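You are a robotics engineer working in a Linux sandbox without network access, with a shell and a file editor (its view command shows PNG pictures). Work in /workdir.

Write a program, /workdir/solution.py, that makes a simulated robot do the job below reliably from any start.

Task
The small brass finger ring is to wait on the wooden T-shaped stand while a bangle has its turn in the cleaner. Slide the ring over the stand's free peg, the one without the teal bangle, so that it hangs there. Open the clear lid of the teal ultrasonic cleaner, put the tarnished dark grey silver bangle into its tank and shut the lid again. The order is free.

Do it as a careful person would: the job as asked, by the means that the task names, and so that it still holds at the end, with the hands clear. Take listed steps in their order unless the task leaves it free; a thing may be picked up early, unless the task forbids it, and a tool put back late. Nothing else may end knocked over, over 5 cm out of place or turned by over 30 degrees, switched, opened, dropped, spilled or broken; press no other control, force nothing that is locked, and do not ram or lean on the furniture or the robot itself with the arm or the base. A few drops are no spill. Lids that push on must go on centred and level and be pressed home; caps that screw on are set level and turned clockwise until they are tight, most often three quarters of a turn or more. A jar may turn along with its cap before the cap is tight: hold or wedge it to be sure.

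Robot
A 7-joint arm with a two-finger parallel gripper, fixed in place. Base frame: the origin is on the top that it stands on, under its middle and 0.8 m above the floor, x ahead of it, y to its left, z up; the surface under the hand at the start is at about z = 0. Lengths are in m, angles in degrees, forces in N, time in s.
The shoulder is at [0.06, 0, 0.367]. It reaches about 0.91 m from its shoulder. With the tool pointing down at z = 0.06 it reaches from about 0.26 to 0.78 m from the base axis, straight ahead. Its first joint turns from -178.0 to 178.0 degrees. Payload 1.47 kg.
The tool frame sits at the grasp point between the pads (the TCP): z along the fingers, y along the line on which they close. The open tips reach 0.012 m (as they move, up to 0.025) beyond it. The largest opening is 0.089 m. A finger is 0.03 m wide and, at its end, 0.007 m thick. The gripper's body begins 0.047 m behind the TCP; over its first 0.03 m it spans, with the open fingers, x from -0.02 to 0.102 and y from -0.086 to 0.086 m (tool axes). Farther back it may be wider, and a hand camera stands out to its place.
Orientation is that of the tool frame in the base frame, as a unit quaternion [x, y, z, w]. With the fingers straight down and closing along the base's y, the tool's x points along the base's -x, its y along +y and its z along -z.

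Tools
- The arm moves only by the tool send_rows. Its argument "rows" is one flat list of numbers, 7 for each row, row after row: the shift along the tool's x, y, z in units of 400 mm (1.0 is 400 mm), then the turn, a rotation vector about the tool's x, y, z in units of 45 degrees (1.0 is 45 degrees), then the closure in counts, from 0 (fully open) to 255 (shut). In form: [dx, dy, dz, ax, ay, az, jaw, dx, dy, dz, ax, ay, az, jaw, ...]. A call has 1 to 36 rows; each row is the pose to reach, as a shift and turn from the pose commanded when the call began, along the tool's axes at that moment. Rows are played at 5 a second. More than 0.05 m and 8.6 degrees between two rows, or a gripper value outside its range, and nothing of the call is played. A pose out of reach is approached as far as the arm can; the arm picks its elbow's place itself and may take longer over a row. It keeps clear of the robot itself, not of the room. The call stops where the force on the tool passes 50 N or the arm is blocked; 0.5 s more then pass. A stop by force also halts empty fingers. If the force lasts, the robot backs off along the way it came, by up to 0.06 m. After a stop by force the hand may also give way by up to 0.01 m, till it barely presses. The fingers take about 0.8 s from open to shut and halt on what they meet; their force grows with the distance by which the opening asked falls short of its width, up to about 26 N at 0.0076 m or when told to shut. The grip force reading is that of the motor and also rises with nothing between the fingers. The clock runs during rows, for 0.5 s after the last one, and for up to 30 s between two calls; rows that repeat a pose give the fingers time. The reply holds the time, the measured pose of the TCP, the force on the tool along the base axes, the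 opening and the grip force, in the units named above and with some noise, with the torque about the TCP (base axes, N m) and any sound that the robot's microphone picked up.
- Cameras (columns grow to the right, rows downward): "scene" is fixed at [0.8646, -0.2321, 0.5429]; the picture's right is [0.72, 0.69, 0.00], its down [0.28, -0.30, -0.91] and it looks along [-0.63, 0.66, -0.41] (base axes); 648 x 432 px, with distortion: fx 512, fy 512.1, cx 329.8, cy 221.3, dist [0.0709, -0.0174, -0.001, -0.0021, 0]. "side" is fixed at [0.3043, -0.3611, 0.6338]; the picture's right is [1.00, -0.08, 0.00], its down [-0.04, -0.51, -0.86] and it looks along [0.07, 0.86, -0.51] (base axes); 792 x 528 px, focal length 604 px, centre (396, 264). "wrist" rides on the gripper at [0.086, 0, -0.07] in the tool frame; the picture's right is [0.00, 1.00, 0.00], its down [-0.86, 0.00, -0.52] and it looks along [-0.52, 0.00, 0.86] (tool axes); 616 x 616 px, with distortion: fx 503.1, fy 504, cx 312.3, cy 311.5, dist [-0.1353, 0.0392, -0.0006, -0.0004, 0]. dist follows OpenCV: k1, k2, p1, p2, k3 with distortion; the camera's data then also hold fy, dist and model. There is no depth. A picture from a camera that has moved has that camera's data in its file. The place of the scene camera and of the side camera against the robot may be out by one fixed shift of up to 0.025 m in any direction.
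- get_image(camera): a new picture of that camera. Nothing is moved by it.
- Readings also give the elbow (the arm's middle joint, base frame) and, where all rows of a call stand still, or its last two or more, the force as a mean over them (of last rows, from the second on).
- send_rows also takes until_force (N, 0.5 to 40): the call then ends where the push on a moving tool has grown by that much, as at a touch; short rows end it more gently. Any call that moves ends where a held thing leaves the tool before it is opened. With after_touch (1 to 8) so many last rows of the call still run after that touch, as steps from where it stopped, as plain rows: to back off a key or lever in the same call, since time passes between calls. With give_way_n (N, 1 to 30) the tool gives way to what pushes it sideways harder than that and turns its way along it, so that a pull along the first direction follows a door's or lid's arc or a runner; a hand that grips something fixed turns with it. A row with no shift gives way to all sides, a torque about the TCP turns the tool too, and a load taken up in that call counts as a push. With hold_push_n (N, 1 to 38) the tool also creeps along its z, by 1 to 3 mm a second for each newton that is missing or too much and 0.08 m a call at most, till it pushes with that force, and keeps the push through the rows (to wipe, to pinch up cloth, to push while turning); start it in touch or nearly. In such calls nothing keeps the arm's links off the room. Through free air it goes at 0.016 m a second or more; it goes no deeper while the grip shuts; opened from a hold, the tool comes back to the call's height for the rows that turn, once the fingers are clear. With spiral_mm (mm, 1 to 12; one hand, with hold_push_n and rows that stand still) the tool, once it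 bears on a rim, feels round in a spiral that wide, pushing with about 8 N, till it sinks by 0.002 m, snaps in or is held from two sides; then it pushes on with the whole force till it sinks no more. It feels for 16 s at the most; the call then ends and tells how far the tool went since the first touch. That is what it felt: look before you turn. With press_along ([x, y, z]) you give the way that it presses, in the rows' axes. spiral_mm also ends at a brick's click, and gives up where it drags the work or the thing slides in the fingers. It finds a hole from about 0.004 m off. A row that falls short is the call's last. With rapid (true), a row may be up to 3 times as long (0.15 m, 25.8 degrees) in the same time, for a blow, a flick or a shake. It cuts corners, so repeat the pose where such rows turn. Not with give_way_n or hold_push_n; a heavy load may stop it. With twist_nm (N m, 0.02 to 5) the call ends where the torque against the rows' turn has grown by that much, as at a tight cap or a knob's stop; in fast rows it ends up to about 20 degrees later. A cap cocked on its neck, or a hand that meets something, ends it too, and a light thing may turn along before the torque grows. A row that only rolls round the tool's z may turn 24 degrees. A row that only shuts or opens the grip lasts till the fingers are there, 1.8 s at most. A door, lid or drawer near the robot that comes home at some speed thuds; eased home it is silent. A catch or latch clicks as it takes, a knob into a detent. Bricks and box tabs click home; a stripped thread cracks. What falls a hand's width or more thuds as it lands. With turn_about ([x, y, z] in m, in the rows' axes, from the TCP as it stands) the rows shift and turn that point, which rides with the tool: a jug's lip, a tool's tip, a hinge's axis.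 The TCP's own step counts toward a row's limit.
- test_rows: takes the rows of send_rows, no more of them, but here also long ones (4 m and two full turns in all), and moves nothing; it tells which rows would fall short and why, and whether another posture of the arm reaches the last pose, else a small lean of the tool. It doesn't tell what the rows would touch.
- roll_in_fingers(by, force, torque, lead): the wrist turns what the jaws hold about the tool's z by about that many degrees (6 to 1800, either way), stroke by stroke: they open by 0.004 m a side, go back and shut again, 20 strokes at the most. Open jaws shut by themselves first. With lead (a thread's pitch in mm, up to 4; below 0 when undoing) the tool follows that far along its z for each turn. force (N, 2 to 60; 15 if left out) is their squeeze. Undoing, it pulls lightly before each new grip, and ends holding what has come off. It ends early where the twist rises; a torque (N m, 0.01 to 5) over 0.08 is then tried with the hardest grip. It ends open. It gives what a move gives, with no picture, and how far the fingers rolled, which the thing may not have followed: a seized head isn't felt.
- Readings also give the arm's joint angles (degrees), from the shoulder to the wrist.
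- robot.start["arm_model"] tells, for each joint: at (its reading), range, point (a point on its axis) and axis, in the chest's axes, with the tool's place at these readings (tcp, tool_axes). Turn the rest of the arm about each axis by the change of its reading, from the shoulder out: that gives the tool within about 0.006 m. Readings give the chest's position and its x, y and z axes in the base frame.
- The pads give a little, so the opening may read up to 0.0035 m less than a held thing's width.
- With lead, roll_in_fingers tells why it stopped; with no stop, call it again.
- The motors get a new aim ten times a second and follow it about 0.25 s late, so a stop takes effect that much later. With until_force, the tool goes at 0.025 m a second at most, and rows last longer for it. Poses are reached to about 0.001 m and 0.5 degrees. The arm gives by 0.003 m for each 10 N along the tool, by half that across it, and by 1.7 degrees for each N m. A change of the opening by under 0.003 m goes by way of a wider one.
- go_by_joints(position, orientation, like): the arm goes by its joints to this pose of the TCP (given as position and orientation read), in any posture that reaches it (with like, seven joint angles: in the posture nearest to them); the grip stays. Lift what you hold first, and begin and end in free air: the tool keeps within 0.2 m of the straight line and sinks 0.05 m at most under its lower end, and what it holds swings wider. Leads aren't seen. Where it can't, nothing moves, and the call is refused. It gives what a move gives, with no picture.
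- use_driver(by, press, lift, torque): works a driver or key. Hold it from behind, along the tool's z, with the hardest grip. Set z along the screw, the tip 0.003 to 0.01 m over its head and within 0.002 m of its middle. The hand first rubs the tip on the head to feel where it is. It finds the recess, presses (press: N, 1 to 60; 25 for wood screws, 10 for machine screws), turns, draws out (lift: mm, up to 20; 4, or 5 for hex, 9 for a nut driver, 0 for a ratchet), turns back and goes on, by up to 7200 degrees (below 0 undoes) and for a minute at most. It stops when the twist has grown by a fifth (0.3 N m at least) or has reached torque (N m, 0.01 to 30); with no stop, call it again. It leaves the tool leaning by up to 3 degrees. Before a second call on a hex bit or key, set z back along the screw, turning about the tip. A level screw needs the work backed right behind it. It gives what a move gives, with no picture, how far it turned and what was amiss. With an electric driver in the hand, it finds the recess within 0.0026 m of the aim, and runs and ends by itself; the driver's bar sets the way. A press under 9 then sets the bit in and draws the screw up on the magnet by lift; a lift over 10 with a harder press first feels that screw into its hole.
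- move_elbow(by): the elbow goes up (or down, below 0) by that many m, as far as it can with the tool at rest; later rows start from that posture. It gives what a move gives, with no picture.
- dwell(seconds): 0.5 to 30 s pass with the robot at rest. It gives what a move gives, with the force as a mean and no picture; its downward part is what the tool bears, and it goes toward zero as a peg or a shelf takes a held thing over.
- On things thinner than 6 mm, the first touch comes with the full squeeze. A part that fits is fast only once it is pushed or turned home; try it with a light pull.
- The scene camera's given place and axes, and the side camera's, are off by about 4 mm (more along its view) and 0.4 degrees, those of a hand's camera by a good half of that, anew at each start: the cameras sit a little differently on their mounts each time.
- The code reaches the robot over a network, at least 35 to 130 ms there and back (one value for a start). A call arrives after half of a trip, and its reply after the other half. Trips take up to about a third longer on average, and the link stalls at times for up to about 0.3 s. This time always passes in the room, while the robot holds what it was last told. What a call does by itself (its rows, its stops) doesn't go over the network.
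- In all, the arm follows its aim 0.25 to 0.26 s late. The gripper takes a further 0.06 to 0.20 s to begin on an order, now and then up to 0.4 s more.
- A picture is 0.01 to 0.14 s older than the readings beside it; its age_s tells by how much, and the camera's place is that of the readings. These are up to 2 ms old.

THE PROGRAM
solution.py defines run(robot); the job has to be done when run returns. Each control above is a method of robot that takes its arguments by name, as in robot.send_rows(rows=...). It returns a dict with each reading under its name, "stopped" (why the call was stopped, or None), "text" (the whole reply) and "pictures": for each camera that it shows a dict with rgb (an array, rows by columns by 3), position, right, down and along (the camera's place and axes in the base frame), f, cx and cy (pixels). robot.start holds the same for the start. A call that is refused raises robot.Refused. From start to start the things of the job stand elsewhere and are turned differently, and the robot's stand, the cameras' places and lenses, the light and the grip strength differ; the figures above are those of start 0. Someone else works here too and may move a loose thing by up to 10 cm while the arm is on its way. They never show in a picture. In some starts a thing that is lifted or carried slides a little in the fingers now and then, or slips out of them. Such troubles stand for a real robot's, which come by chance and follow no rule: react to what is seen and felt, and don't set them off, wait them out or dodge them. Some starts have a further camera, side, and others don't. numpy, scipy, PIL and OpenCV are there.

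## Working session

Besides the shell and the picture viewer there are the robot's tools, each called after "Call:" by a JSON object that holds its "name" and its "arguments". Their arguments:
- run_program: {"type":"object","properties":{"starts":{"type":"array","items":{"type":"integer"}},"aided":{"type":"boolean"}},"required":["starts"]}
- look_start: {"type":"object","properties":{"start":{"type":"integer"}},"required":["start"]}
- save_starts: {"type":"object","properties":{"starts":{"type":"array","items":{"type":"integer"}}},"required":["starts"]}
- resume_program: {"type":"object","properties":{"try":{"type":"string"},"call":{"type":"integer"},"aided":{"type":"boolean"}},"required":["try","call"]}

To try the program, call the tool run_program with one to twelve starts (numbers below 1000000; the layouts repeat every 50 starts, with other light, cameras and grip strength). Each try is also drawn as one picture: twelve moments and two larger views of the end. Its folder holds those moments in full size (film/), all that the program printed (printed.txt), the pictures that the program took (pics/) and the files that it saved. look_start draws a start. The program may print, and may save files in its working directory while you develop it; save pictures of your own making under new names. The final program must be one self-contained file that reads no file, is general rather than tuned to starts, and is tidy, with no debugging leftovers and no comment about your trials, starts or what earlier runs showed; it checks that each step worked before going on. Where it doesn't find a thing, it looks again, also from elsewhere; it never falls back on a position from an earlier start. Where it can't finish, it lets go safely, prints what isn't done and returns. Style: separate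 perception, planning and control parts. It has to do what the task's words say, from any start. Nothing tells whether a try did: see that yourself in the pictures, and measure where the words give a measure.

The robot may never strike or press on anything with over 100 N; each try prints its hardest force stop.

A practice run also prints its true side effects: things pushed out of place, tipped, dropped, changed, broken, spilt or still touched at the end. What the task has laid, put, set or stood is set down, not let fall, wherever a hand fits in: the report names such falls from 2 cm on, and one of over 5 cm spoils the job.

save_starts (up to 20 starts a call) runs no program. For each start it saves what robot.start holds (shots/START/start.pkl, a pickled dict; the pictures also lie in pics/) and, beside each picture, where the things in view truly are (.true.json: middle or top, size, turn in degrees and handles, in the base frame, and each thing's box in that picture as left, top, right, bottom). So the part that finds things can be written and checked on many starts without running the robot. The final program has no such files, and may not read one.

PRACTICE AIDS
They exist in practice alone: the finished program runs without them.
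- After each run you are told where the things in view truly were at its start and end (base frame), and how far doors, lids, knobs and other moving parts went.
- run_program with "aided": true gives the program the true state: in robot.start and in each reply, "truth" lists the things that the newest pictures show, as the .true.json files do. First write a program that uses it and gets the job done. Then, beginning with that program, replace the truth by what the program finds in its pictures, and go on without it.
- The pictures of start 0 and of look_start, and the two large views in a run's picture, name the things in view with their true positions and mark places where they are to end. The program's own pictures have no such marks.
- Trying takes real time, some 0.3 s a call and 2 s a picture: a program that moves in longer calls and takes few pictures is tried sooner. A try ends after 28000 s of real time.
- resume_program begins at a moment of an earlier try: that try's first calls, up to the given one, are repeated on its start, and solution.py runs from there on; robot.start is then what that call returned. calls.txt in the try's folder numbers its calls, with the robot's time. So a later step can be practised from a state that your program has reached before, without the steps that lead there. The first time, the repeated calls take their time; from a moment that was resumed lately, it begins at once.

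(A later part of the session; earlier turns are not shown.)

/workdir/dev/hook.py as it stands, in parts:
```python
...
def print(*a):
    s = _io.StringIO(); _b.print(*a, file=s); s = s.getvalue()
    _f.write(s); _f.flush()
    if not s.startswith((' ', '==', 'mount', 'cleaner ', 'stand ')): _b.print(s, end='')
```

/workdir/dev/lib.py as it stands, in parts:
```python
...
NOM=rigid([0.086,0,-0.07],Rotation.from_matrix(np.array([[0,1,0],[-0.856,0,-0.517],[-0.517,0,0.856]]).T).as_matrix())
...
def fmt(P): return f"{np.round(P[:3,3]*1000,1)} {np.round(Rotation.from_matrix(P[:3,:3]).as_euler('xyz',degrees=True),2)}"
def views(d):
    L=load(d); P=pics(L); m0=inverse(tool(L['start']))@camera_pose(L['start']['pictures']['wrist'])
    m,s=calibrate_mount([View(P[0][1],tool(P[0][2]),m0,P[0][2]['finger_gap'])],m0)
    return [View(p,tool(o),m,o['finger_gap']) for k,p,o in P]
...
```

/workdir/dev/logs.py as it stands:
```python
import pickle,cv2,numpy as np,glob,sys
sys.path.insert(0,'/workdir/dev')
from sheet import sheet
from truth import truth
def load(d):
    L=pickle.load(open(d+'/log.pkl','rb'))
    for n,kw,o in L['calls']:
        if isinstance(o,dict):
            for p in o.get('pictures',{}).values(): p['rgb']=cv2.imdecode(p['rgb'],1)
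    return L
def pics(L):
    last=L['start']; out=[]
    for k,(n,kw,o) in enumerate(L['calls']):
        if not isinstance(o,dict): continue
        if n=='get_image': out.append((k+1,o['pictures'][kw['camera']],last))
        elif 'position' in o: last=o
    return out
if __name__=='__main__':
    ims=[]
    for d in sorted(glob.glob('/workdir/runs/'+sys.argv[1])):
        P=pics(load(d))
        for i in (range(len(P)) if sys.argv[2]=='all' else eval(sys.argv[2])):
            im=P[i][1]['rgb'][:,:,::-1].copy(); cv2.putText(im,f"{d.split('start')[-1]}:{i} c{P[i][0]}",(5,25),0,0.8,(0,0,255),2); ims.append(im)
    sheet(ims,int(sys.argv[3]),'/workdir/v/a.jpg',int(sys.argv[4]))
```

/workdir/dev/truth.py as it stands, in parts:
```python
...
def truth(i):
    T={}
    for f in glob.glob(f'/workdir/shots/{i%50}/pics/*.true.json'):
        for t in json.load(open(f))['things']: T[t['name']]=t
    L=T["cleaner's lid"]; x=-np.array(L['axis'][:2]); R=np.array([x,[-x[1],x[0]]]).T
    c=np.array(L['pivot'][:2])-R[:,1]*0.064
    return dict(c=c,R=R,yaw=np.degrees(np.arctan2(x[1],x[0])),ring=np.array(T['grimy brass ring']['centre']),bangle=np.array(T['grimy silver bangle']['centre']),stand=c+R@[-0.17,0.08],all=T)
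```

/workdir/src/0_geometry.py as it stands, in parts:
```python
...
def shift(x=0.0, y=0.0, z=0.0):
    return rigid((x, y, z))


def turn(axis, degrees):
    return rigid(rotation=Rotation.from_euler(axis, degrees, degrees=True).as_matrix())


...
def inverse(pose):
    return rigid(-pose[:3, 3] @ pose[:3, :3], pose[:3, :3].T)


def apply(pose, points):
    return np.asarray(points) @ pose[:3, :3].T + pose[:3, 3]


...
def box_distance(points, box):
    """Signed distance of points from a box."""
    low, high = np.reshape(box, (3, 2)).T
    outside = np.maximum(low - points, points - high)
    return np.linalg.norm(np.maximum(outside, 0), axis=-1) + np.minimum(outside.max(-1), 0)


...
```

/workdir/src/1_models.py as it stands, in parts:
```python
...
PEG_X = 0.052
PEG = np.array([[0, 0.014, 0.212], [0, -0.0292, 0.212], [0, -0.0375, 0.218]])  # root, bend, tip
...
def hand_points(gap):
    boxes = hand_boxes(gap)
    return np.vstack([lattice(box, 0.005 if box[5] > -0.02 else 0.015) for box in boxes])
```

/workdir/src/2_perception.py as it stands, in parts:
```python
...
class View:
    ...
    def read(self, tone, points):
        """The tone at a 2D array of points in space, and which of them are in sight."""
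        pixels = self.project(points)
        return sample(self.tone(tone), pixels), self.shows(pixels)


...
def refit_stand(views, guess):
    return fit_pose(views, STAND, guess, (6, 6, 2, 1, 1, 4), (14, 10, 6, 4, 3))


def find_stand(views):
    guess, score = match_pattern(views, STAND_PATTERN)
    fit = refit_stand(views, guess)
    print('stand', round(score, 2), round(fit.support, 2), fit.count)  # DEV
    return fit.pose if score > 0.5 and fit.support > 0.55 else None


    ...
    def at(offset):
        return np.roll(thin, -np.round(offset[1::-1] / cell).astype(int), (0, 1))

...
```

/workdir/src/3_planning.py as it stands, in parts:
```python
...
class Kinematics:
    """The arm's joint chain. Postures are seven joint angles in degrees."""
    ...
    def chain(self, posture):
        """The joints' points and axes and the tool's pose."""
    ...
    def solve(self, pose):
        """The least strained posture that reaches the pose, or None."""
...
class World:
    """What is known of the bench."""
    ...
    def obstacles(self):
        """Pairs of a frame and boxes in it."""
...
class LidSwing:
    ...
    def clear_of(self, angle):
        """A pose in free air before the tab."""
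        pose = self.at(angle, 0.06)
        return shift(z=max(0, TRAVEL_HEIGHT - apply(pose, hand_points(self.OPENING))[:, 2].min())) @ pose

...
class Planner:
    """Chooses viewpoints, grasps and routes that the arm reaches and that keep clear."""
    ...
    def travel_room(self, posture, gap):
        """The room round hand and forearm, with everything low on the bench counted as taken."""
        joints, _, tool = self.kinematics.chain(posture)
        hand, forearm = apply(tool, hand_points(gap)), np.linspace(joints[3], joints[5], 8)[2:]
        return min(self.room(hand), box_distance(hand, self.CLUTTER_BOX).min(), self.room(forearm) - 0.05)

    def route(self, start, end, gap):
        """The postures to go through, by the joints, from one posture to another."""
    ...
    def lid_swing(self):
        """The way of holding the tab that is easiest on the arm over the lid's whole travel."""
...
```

View /workdir/v/a.jpg

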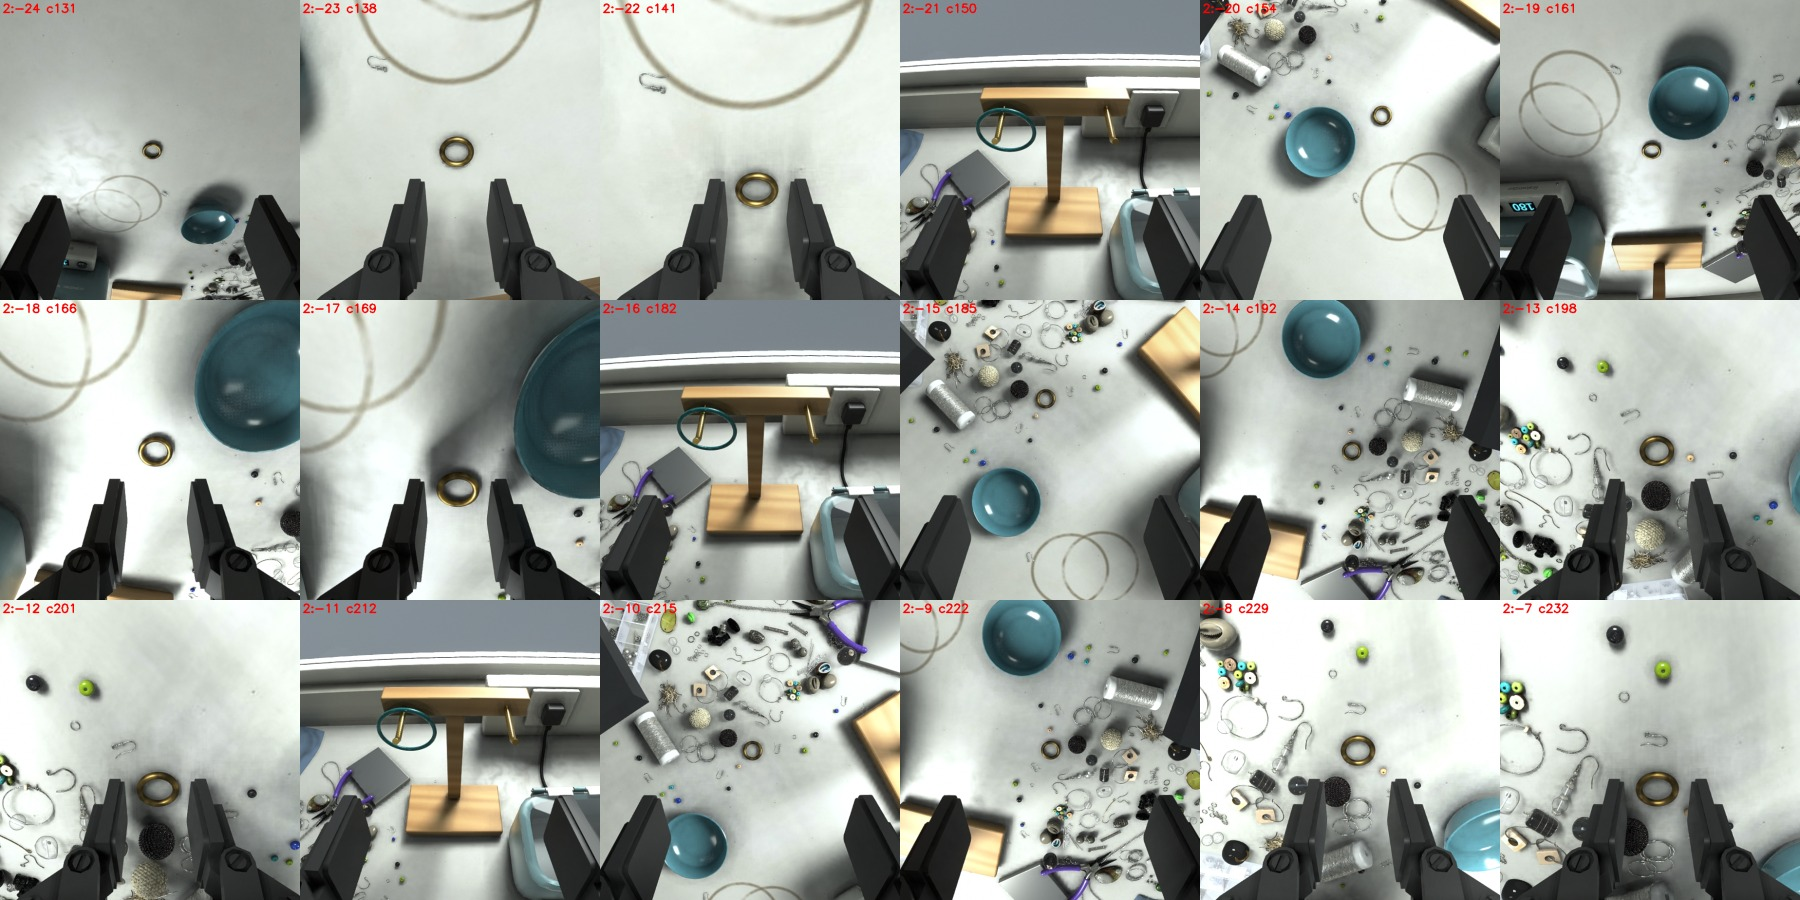

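```bash
cd /workdir && cp solution.py dev/last_full.py && cat > solution.py <<'E'
def run(robot):
    r = robot.dwell(seconds=2)
    print(r['text'][:300])
E
python - <<'E'
import pickle
L=pickle.load(open('/workdir/runs/013_start2/log.pkl','rb'))
for k in (146,176): print(L['calls'][k-1][2]['text'])
L=pickle.load(open('/workdir/runs/013_start7/log.pkl','rb'))
for k in (65,66,106,107): print(L['calls'][k-1][2]['text'][:700])
E
sed -n '144,150p;174,178p' runs/013_start2/calls.txt
```

```text
time: 276.9
position: [0.3251, 0.1704, 0.1743]
orientation: [0.724, 0.626, 0.092, -0.276]
wrist_force: [-0.3, 0.3, -0.5]
torque: [-0.01, -0.02, -0.01]
finger_gap: 0.0141
grip_force: 0.0
joint angles: [15.5, -6.8, -0.8, 155.8, 48.1, 47.5, -105.5]
elbow: [0.0774, 0.0045, 0.6618]
chest position: [-0.0001, -0.0, 0.3671]
chest axes: [[1.0, 0.0, 0.0], [0.0, 1.0, 0.0], [0.0, 0.0, 1.0]]
heard: thud
stopped: the held thing left the tool; the commanded pose is now the measured one
time: 326.8
position: [0.2844, 0.2382, 0.1771]
orientation: [0.962, 0.063, -0.131, -0.23]
wrist_force: [1.0, -0.4, 0.7]
torque: [-0.01, 0.01, 0.02]
finger_gap: 0.0142
grip_force: 0.1
joint angles: [36.6, -7.5, -5.1, 155.7, 46.9, 43.4, -13.9]
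elbow: [0.073, 0.0052, 0.6633]
chest position: [-0.0001, -0.0, 0.3671]
chest axes: [[1.0, 0.0, 0.0], [0.0, 1.0, 0.0], [0.0, 0.0, 1.0]]
heard: thud
stopped: the held thing left the tool; the commanded pose is now the measured one
time: 116.4
position: [0.4006, 0.2864, 0.1074]
orientation: [0.965, -0.262, 0.004, -0.003]
wrist_force: [0.7, 1.4, 1.1]
torque: [-0.06, 0.05, 0.0]
finger_gap: 0.057
grip_force: 0.1
joint angles: [41.2, 19.2, -1.0, 134.6, 0.4, 25.7, 70.3]
elbow: [0.1706, 0.0932, 0.6255]
joints allow a turn about the tool's z of: [150.0, -290.0]
chest position: [-0.0, 0.0, 0.367]
chest axes: [[1.0, 0.0, 0.0001], [0.0, 1.0, 0.0], [-0.0001, 0.0, 1.0]]
stopped in row 6: the held thing left the tool; the commanded pose is now the measured one
time: 118.6
position: [0.3985, 0.284, 0.1537]
orientation: [0.966, -0.258, -0.002, 0.002]
wrist_force: [0.8, -0.3, 0.3]
mean force: [0.02, 0.02, -0.13]
torque: [0.0, 0.01, 0.01]
finger_gap: 0.0583
grip_force: 0.1
joint angles: [40.8, 12.0, -0.8, 134.2, 0.4, 34.1, 69.5]
elbow: [0.1465, 0.0722, 0.6445]
joints allow a turn about the tool's z of: [110.0, -290.0]
chest position: [0.0001, 0.0, 0.367]
chest axes: [[1.0, 0.0, 0.0], [0.0, 1.0, 0.0], [0.0, 0.0, 1.0]]
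time: 184.8
position: [0.5093, 0.2864, 0.2456]
orientation: [0.998, 0.07, -0.004, -0.003]
wrist_force: [-0.4, 0.0, -0.6]
torque: [0.05, -0.04, 0.02]
finger_gap: 0.0585
grip_force: 0.2
joint angles: [32.4, 16.9, 0.0, 109.2, 0.5, 54.1, 24.1]
elbow: [0.1721, 0.0721, 0.6321]
chest position: [0.0001, 0.0, 0.367]
chest axes: [[1.0, 0.0, 0.0], [0.0, 1.0, 0.0], [0.0, 0.0, 1.0]]
heard: thud
stopped: the held thing left the tool; the commanded pose is now the measured one
time: 186.4
position: [0.5096, 0.2864, 0.2457]
orientation: [0.998, 0.07, -0.004, -0.002]
wrist_force: [-0.1, 0.1, -0.2]
mean force: [0.01, 0.19, -0.11]
torque: [-0.01, 0.03, -0.01]
finger_gap: 0.0883
grip_force: 0.1
joint angles: [32.4, 17.0, 0.0, 109.1, 0.5, 54.2, 24.1]
elbow: [0.1763, 0.0748, 0.6301]
joints allow a turn about the tool's z of: [160.0, -210.0]
chest position: [0.0001, 0.0, 0.367]
chest axes: [[1.0, 0.0, 0.0], [0.0, 1.0, 0.0], [0.0, 0.0, 1.0]]
144 272.1 s send_rows
145 274.5 s send_rows
146 276.9 s go_by_joints
147 278.8 s send_rows
148 280.7 s go_by_joints
149 281.8 s dwell
150 281.8 s get_image
174 323.5 s go_by_joints
175 325.3 s go_by_joints
176 326.8 s go_by_joints
177 328.8 s send_rows
178 330.7 s go_by_joints
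```

Call:
{"name": "resume_program", "arguments": {"try": "013_start2", "call": 149}}

```text
start 2: the program ran to its end; ended at 282 s after 1 calls; force stops 0; side effects: none; picture: runs/014_start2/film.png
truly, at the start (base frame, m): grimy brass ring middle [0.27, 0.056, 0.002], turned -96.0 degrees; right peg of the stand top [0.397, 0.43, 0.215], turned 0.0 degrees; cleaner's lid middle [0.51, 0.358, 0.095], turned to -0.0 degrees (shut 0.0, open 100.0); grimy silver bangle middle [0.484, 0.05, 0.002], turned 17.0 degrees; cleaner's tank top [0.51, 0.36, 0.035], turned 0.0 degrees; enamelled bangle middle [0.293, 0.444, 0.191], turned 0.0 degrees
truly, at the end (base frame, m): grimy brass ring middle [0.268, 0.058, 0.002], turned -94.0 degrees; right peg of the stand top [0.397, 0.43, 0.215], turned 0.0 degrees; cleaner's lid middle [0.51, 0.358, 0.095], turned to -0.0 degrees (shut 0.0, open 100.0); grimy silver bangle middle [0.511, 0.361, 0.038], turned -43.0 degrees; enamelled bangle middle [0.293, 0.444, 0.191], turned 0.0 degrees; display stand middle [0.343, 0.44, 0.114], turned 0.0 degrees; cleaner's time key middle [0.47, 0.28, 0.035], slid to -0.0 (shut 0.0, open 0.002); small glass bead middle [0.266, 0.332, 0.002], turned -21.0 degrees; small glass bead middle [0.256, 0.353, 0.002], turned -83.0 degrees; ear wire middle [0.245, 0.304, 0.001], turned -127.0 degrees; ultrasonic cleaner middle [0.51, 0.341, 0.046], turned 0.0 degrees; beaded ball middle [0.204, 0.26, 0.011], turned 32.0 degrees; findings dish middle [0.29, 0.16, 0.014], turned 0.0 degrees; small wooden bead middle [0.245, 0.392, 0.002], turned -152.0 degrees; earring hook middle [0.206, 0.307, 0.002], turned to -0.0 degrees (shut -100.0, open 100.0); ear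 wire middle [0.209, 0.326, 0.001], turned 0.0 degrees
truly, parts that move: cleaner's lid turns from 0 (shut) to 100 (open) degrees: -0 at the start, -0 to 96.6 on the way, -0 at the end; cleaner's time key slides from 0 (shut) to 2 (open) mm: -0 at the start, -0 to -0 on the way, -0 at the end; cleaner's start key slides from 0 (shut) to 2 (open) mm: -0 at the start, -0 to -0 on the way, -0 at the end; UV lamp's start key slides from 0 (shut) to 2 (open) mm: -0 at the start, -0 to -0 on the way, -0 at the end; UV lamp's drawer slides from 0 (shut) to 85 (open) mm: 0 at the start, 0 to 0 on the way, 0 at the end; earring hook turns from -100 (shut) to 100 (open) degrees: -0 at the start, -0 to -0 on the way, -0 at the end
time: 282.1
position: [0.3472, 0.2999, 0.2685]
orientation: [0.579, 0.572, 0.403, -0.418]
wrist_force: [0.5, 0.6, 0.8]
mean force: [-0.12, -0.22, -0.03]
torque: [-0.01, 0.02, -0.04]
finger_gap: 0.0888
grip_force: 0.0
joint angles: [25.2, -6.0, -5.9, 155.1, 95.6, 63.7, -145.9]
elbow: [0.0788, 0.0019,
```

Call:
{"name": "resume_program", "arguments": {"try": "013_start2", "call": 181}}

```text
start 2: the program ran to its end; ended at 335 s after 1 calls; force stops 0; side effects: none; picture: runs/015_start2/film.png
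truly, at the start (base frame, m): grimy brass ring middle [0.27, 0.056, 0.002], turned -96.0 degrees; right peg of the stand top [0.397, 0.43, 0.215], turned 0.0 degrees; cleaner's lid middle [0.51, 0.358, 0.095], turned to -0.0 degrees (shut 0.0, open 100.0); grimy silver bangle middle [0.484, 0.05, 0.002], turned 17.0 degrees; cleaner's tank top [0.51, 0.36, 0.035], turned 0.0 degrees; enamelled bangle middle [0.293, 0.444, 0.191], turned 0.0 degrees
truly, at the end (base frame, m): grimy brass ring middle [0.268, 0.058, 0.002], turned -94.0 degrees; right peg of the stand top [0.397, 0.43, 0.215], turned 0.0 degrees; cleaner's lid middle [0.51, 0.358, 0.095], turned to -0.0 degrees (shut 0.0, open 100.0); grimy silver bangle middle [0.511, 0.361, 0.038], turned -43.0 degrees; enamelled bangle middle [0.293, 0.444, 0.191], turned 0.0 degrees; display stand middle [0.343, 0.44, 0.114], turned 0.0 degrees; cleaner's time key middle [0.47, 0.28, 0.035], slid to -0.0 (shut 0.0, open 0.002); small glass bead middle [0.266, 0.332, 0.002], turned -21.0 degrees; small glass bead middle [0.256, 0.353, 0.002], turned -83.0 degrees; ear wire middle [0.245, 0.304, 0.001], turned -127.0 degrees; ultrasonic cleaner middle [0.51, 0.341, 0.046], turned 0.0 degrees; beaded ball middle [0.204, 0.26, 0.011], turned 32.0 degrees; findings dish middle [0.29, 0.16, 0.014], turned 0.0 degrees; small wooden bead middle [0.245, 0.392, 0.002], turned -152.0 degrees; earring hook middle [0.206, 0.307, 0.002], turned to -0.0 degrees (shut -100.0, open 100.0); ear wire middle [0.209, 0.326, 0.001], turned 0.0 degrees
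truly, parts that move: cleaner's lid turns from 0 (shut) to 100 (open) degrees: -0 at the start, -0 to -0 on the way, -0 at the end; cleaner's time key slides from 0 (shut) to 2 (open) mm: -0 at the start, -0 to -0 on the way, -0 at the end; earring hook turns from -100 (shut) to 100 (open) degrees: -0 at the start, -0 to -0 on the way, -0 at the end; cleaner's start key slides from 0 (shut) to 2 (open) mm: -0 at the start, -0 to -0 on the way, -0 at the end
time: 335.1
position: [0.3475, 0.3006, 0.2706]
orientation: [0.583, 0.574, 0.399, -0.414]
wrist_force: [0.5, 0.6, 0.8]
mean force: [-0.12, -0.22, -0.03]
torque: [-0.01, 0.02, -0.04]
finger_gap: 0.0888
grip_force: 0.0
joint angles: [25.4, -6.9, -5.4, 155.1, 95.3, 62.6, -144.8]
elbow: [0.0748, 0.0009,
```

```bash
cd /workdir && cat > dev/t6.py <<'E'
exec(open('/workdir/dev/lib.py').read())
for d in ('013_start1','013_start3','013_start6','013_start8','013_start7'):
    V=views('runs/'+d); n=int(d.split('start')[1]); t=truth(n)
    st=shift(*t['stand'],0.0014)@turn('y',1.5)@shift(0.002,-0.003,0.001)
    A,B,C,D=V[-6:-2]
    out=[]
    for vs in ([A],[D],[A,D],[A,B,D],[B,C,D],[A,B,C,D]):
        f=refit_stand(vs,st); out.append((apply(f.pose,PEG[2]+[PEG_X,0,0])-[*t['stand'],0])*1000)
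    print(d,' '.join(str(o.round(1)) for o in out))
L=load('runs/013_start6'); K=Kinematics(L['start']); W=World(); t=truth(6)
W.cleaner=shift(*t['c'],0); W.stand=shift(*t['stand'],0); W.lid=97.3
P=Planner(K,W,NOM); sw=P.lid_swing(); pose=sw.clear_of(97.3); print(fmt(pose),K.solve(pose), K.solve(sw.at(97.3,0.06)),K.solve(sw.at(97.3,0.04)))
q=K.solve(pose)
if q is not None: print(P.travel_room(q,0.024))
E
python dev/t6.py; grep -A6 -E "== (open|shut)_lid" runs/013_start6/dev.txt | cut -c1-200; grep "lid at" runs/013_start6/dev.txt
```

```text
013_start1 [ 57.2 -36.6 217.7] [ 57.3 -36.9 217.8] [ 57.2 -36.6 217.7] [ 57.2 -36.6 217.6] [ 57.2 -36.8 217.8] [ 57.2 -36.7 217.7]
013_start3 [ 57.6 -36.8 219.1] [ 57.7 -37.  217.6] [ 57.7 -37.1 218.9] [ 57.7 -37.  219. ] [ 57.7 -36.9 218.8] [ 57.7 -37.  218.9]
013_start6 [ 57.6 -36.5 217.9] [ 57.5 -36.7 217.8] [ 57.5 -36.5 217.8] [ 57.5 -36.5 217.8] [ 57.6 -36.5 217.7] [ 57.6 -36.4 217.6]
013_start8 [ 57.8 -36.5 218.9] [ 57.5 -37.  218.5] [ 57.5 -37.1 218.9] [ 57.5 -36.9 218.6] [ 57.5 -36.7 218.4] [ 57.6 -36.8 218.5]
013_start7 [ 58.2 -36.4 218.2] [ 57.9 -35.4 217.1] [ 58.  -36.1 217.9] [ 58.  -36.2 218.2] [ 57.9 -36.1 218.1] [ 57.9 -36.2 218.1]
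    swings [(0, 15, 0.151), (0, 25, 0.161)]
[603.5 450.2 299.6] [172.45 -14.88   1.95] [ 45.6748  47.7906  -2.28    54.1753 -14.5581  72.6651  46.9794] [ 45.6748  47.7906  -2.28    54.1753 -14.5581  72.6651  46.9794] [ 45.4208  47.2993  -2.1635  58.2065 -14.9587  69.1922  47.7692]
0.02809220293124809
== open_lid
    travel [616.1 321.4 235.3] [179.9 -13.2 -59. ] [ 36.  40.  -2.  77. -13.  65.  99.] legs 2
  cleaner [610.2 360.3  -0.4] [0. 0. 0.] support 0.88 315
    swings [(0, 15, 0.151), (0, 25, 0.161)]
    travel [610.3 210.7 186.4] [-100.    0.    0.] [ -8.  47.   7.  99.  79.  80. -55.] legs 4
      trim [-0.8  0.1  0.6] 0.29
      trim [-0.4  0.5  0. ] 0.25
--
== shut_lid
    swings [(0, 15, 0.15), (0, 25, 0.161)]
shut_lid: there is no clear way to where the hand has to go
    travel [615.8 320.9 234.9] [179.9 -13.2 -59. ] [ 36.  39.  -2.  77. -13.  65.  99.] legs 4
  cleaner [610.5 360.1  -0.7] [ 0.  -0.   0.1] support 0.82 316
    tab [ 0.  -0.7 -0.1] [ 0.  0. -0.] support 0.23 57
    swings [(0, 15, 0.151), (0, 25, 0.161)]
    lid at 98.4 [ 59.   50.9 -26.2  63.1   4.8  63.   39.7] [-0.4  0.8  0.7]
```

```bash
cd /workdir && grep -E "^(stand|cleaner)|refused" runs/013_start6/dev.txt | head; cat > dev/t6.py <<'E'
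exec(open('/workdir/dev/lib.py').read())
L=load('runs/013_start6'); K=Kinematics(L['start']); W=World(); t=truth(6)
V=views('runs/013_start6')
W.cleaner=shift(*t['c'],0); W.stand=find_stand(V[1:3]); W.lid=98.4; print(fmt(W.stand))
P=Planner(K,W,NOM); sw=P.lid_swing(); pose=sw.clear_of(98.4); q=K.solve(pose)
print(P.travel_room(q,0.024),P.travel_room(q,0.025))
s=np.array([36,39,-2,77,-13,65,99.]); print(P.travel_room(s,0.024))
print([round(float(P.travel_room(p,0.024)),3) for p in np.linspace(s,q,12)])
print(P.route(s,q,0.024))
j,_,T=K.chain(q); hand=apply(T,hand_points(0.024))
for f,bs in W.obstacles():
    for b in bs: print(b, box_distance(apply(inverse(f),hand),b).min().round(3), (box_distance(apply(inverse(f),np.linspace(j[3],j[5],8)[2:]),b).min()-0.05).round(3))
E
python dev/t6.py
```

```text
cleaner 0.82 [0.78, 0.55] 346
stand 0.94 0.86 370
stand 0.94 0.86 370
[440.7 442.1   0.8] [0.3  1.44 0.08]
    swings [(0, 15, 0.151), (0, 25, 0.161)]
0.018741146183353596 0.018741146183353596
0.07836559011942859
[0.078, 0.066, 0.057, 0.05, 0.045, 0.037, 0.027, 0.02, 0.019, 0.025, 0.027, 0.019]
[array([ 46.2059,  50.105 ,  -2.3931,  50.1932, -15.0787,  75.1964,  46.9472])]
[-0.088, 0.088, -0.063, 0.07, 0, 0.098] 0.174 0.383
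[-0.054, 0.054, -0.099, -0.06, 0, 0.038] 0.27 0.459
[-2, 2, 0.2, 2, 0, 2] 0.019 0.078
[-0.088, 0.088, -0.062, 0.064, 0.092, 0.098] 0.053 0.261
[-0.018, 0.018, -0.076, -0.059, 0.093, 0.098] 0.039 0.263
[-0.0745, 0.0745, -0.042, 0.042, 0, 0.015] 0.266 0.461
[-0.0095, 0.0095, 0.016, 0.031, 0.015, 0.2] 0.155 0.282
[-0.0745, 0.0745, 0.014, 0.033, 0.2, 0.2235] 0.087 0.257
[-0.088, 0.088, -0.04, 0.014, 0.15, 0.226] 0.075 0.251
```

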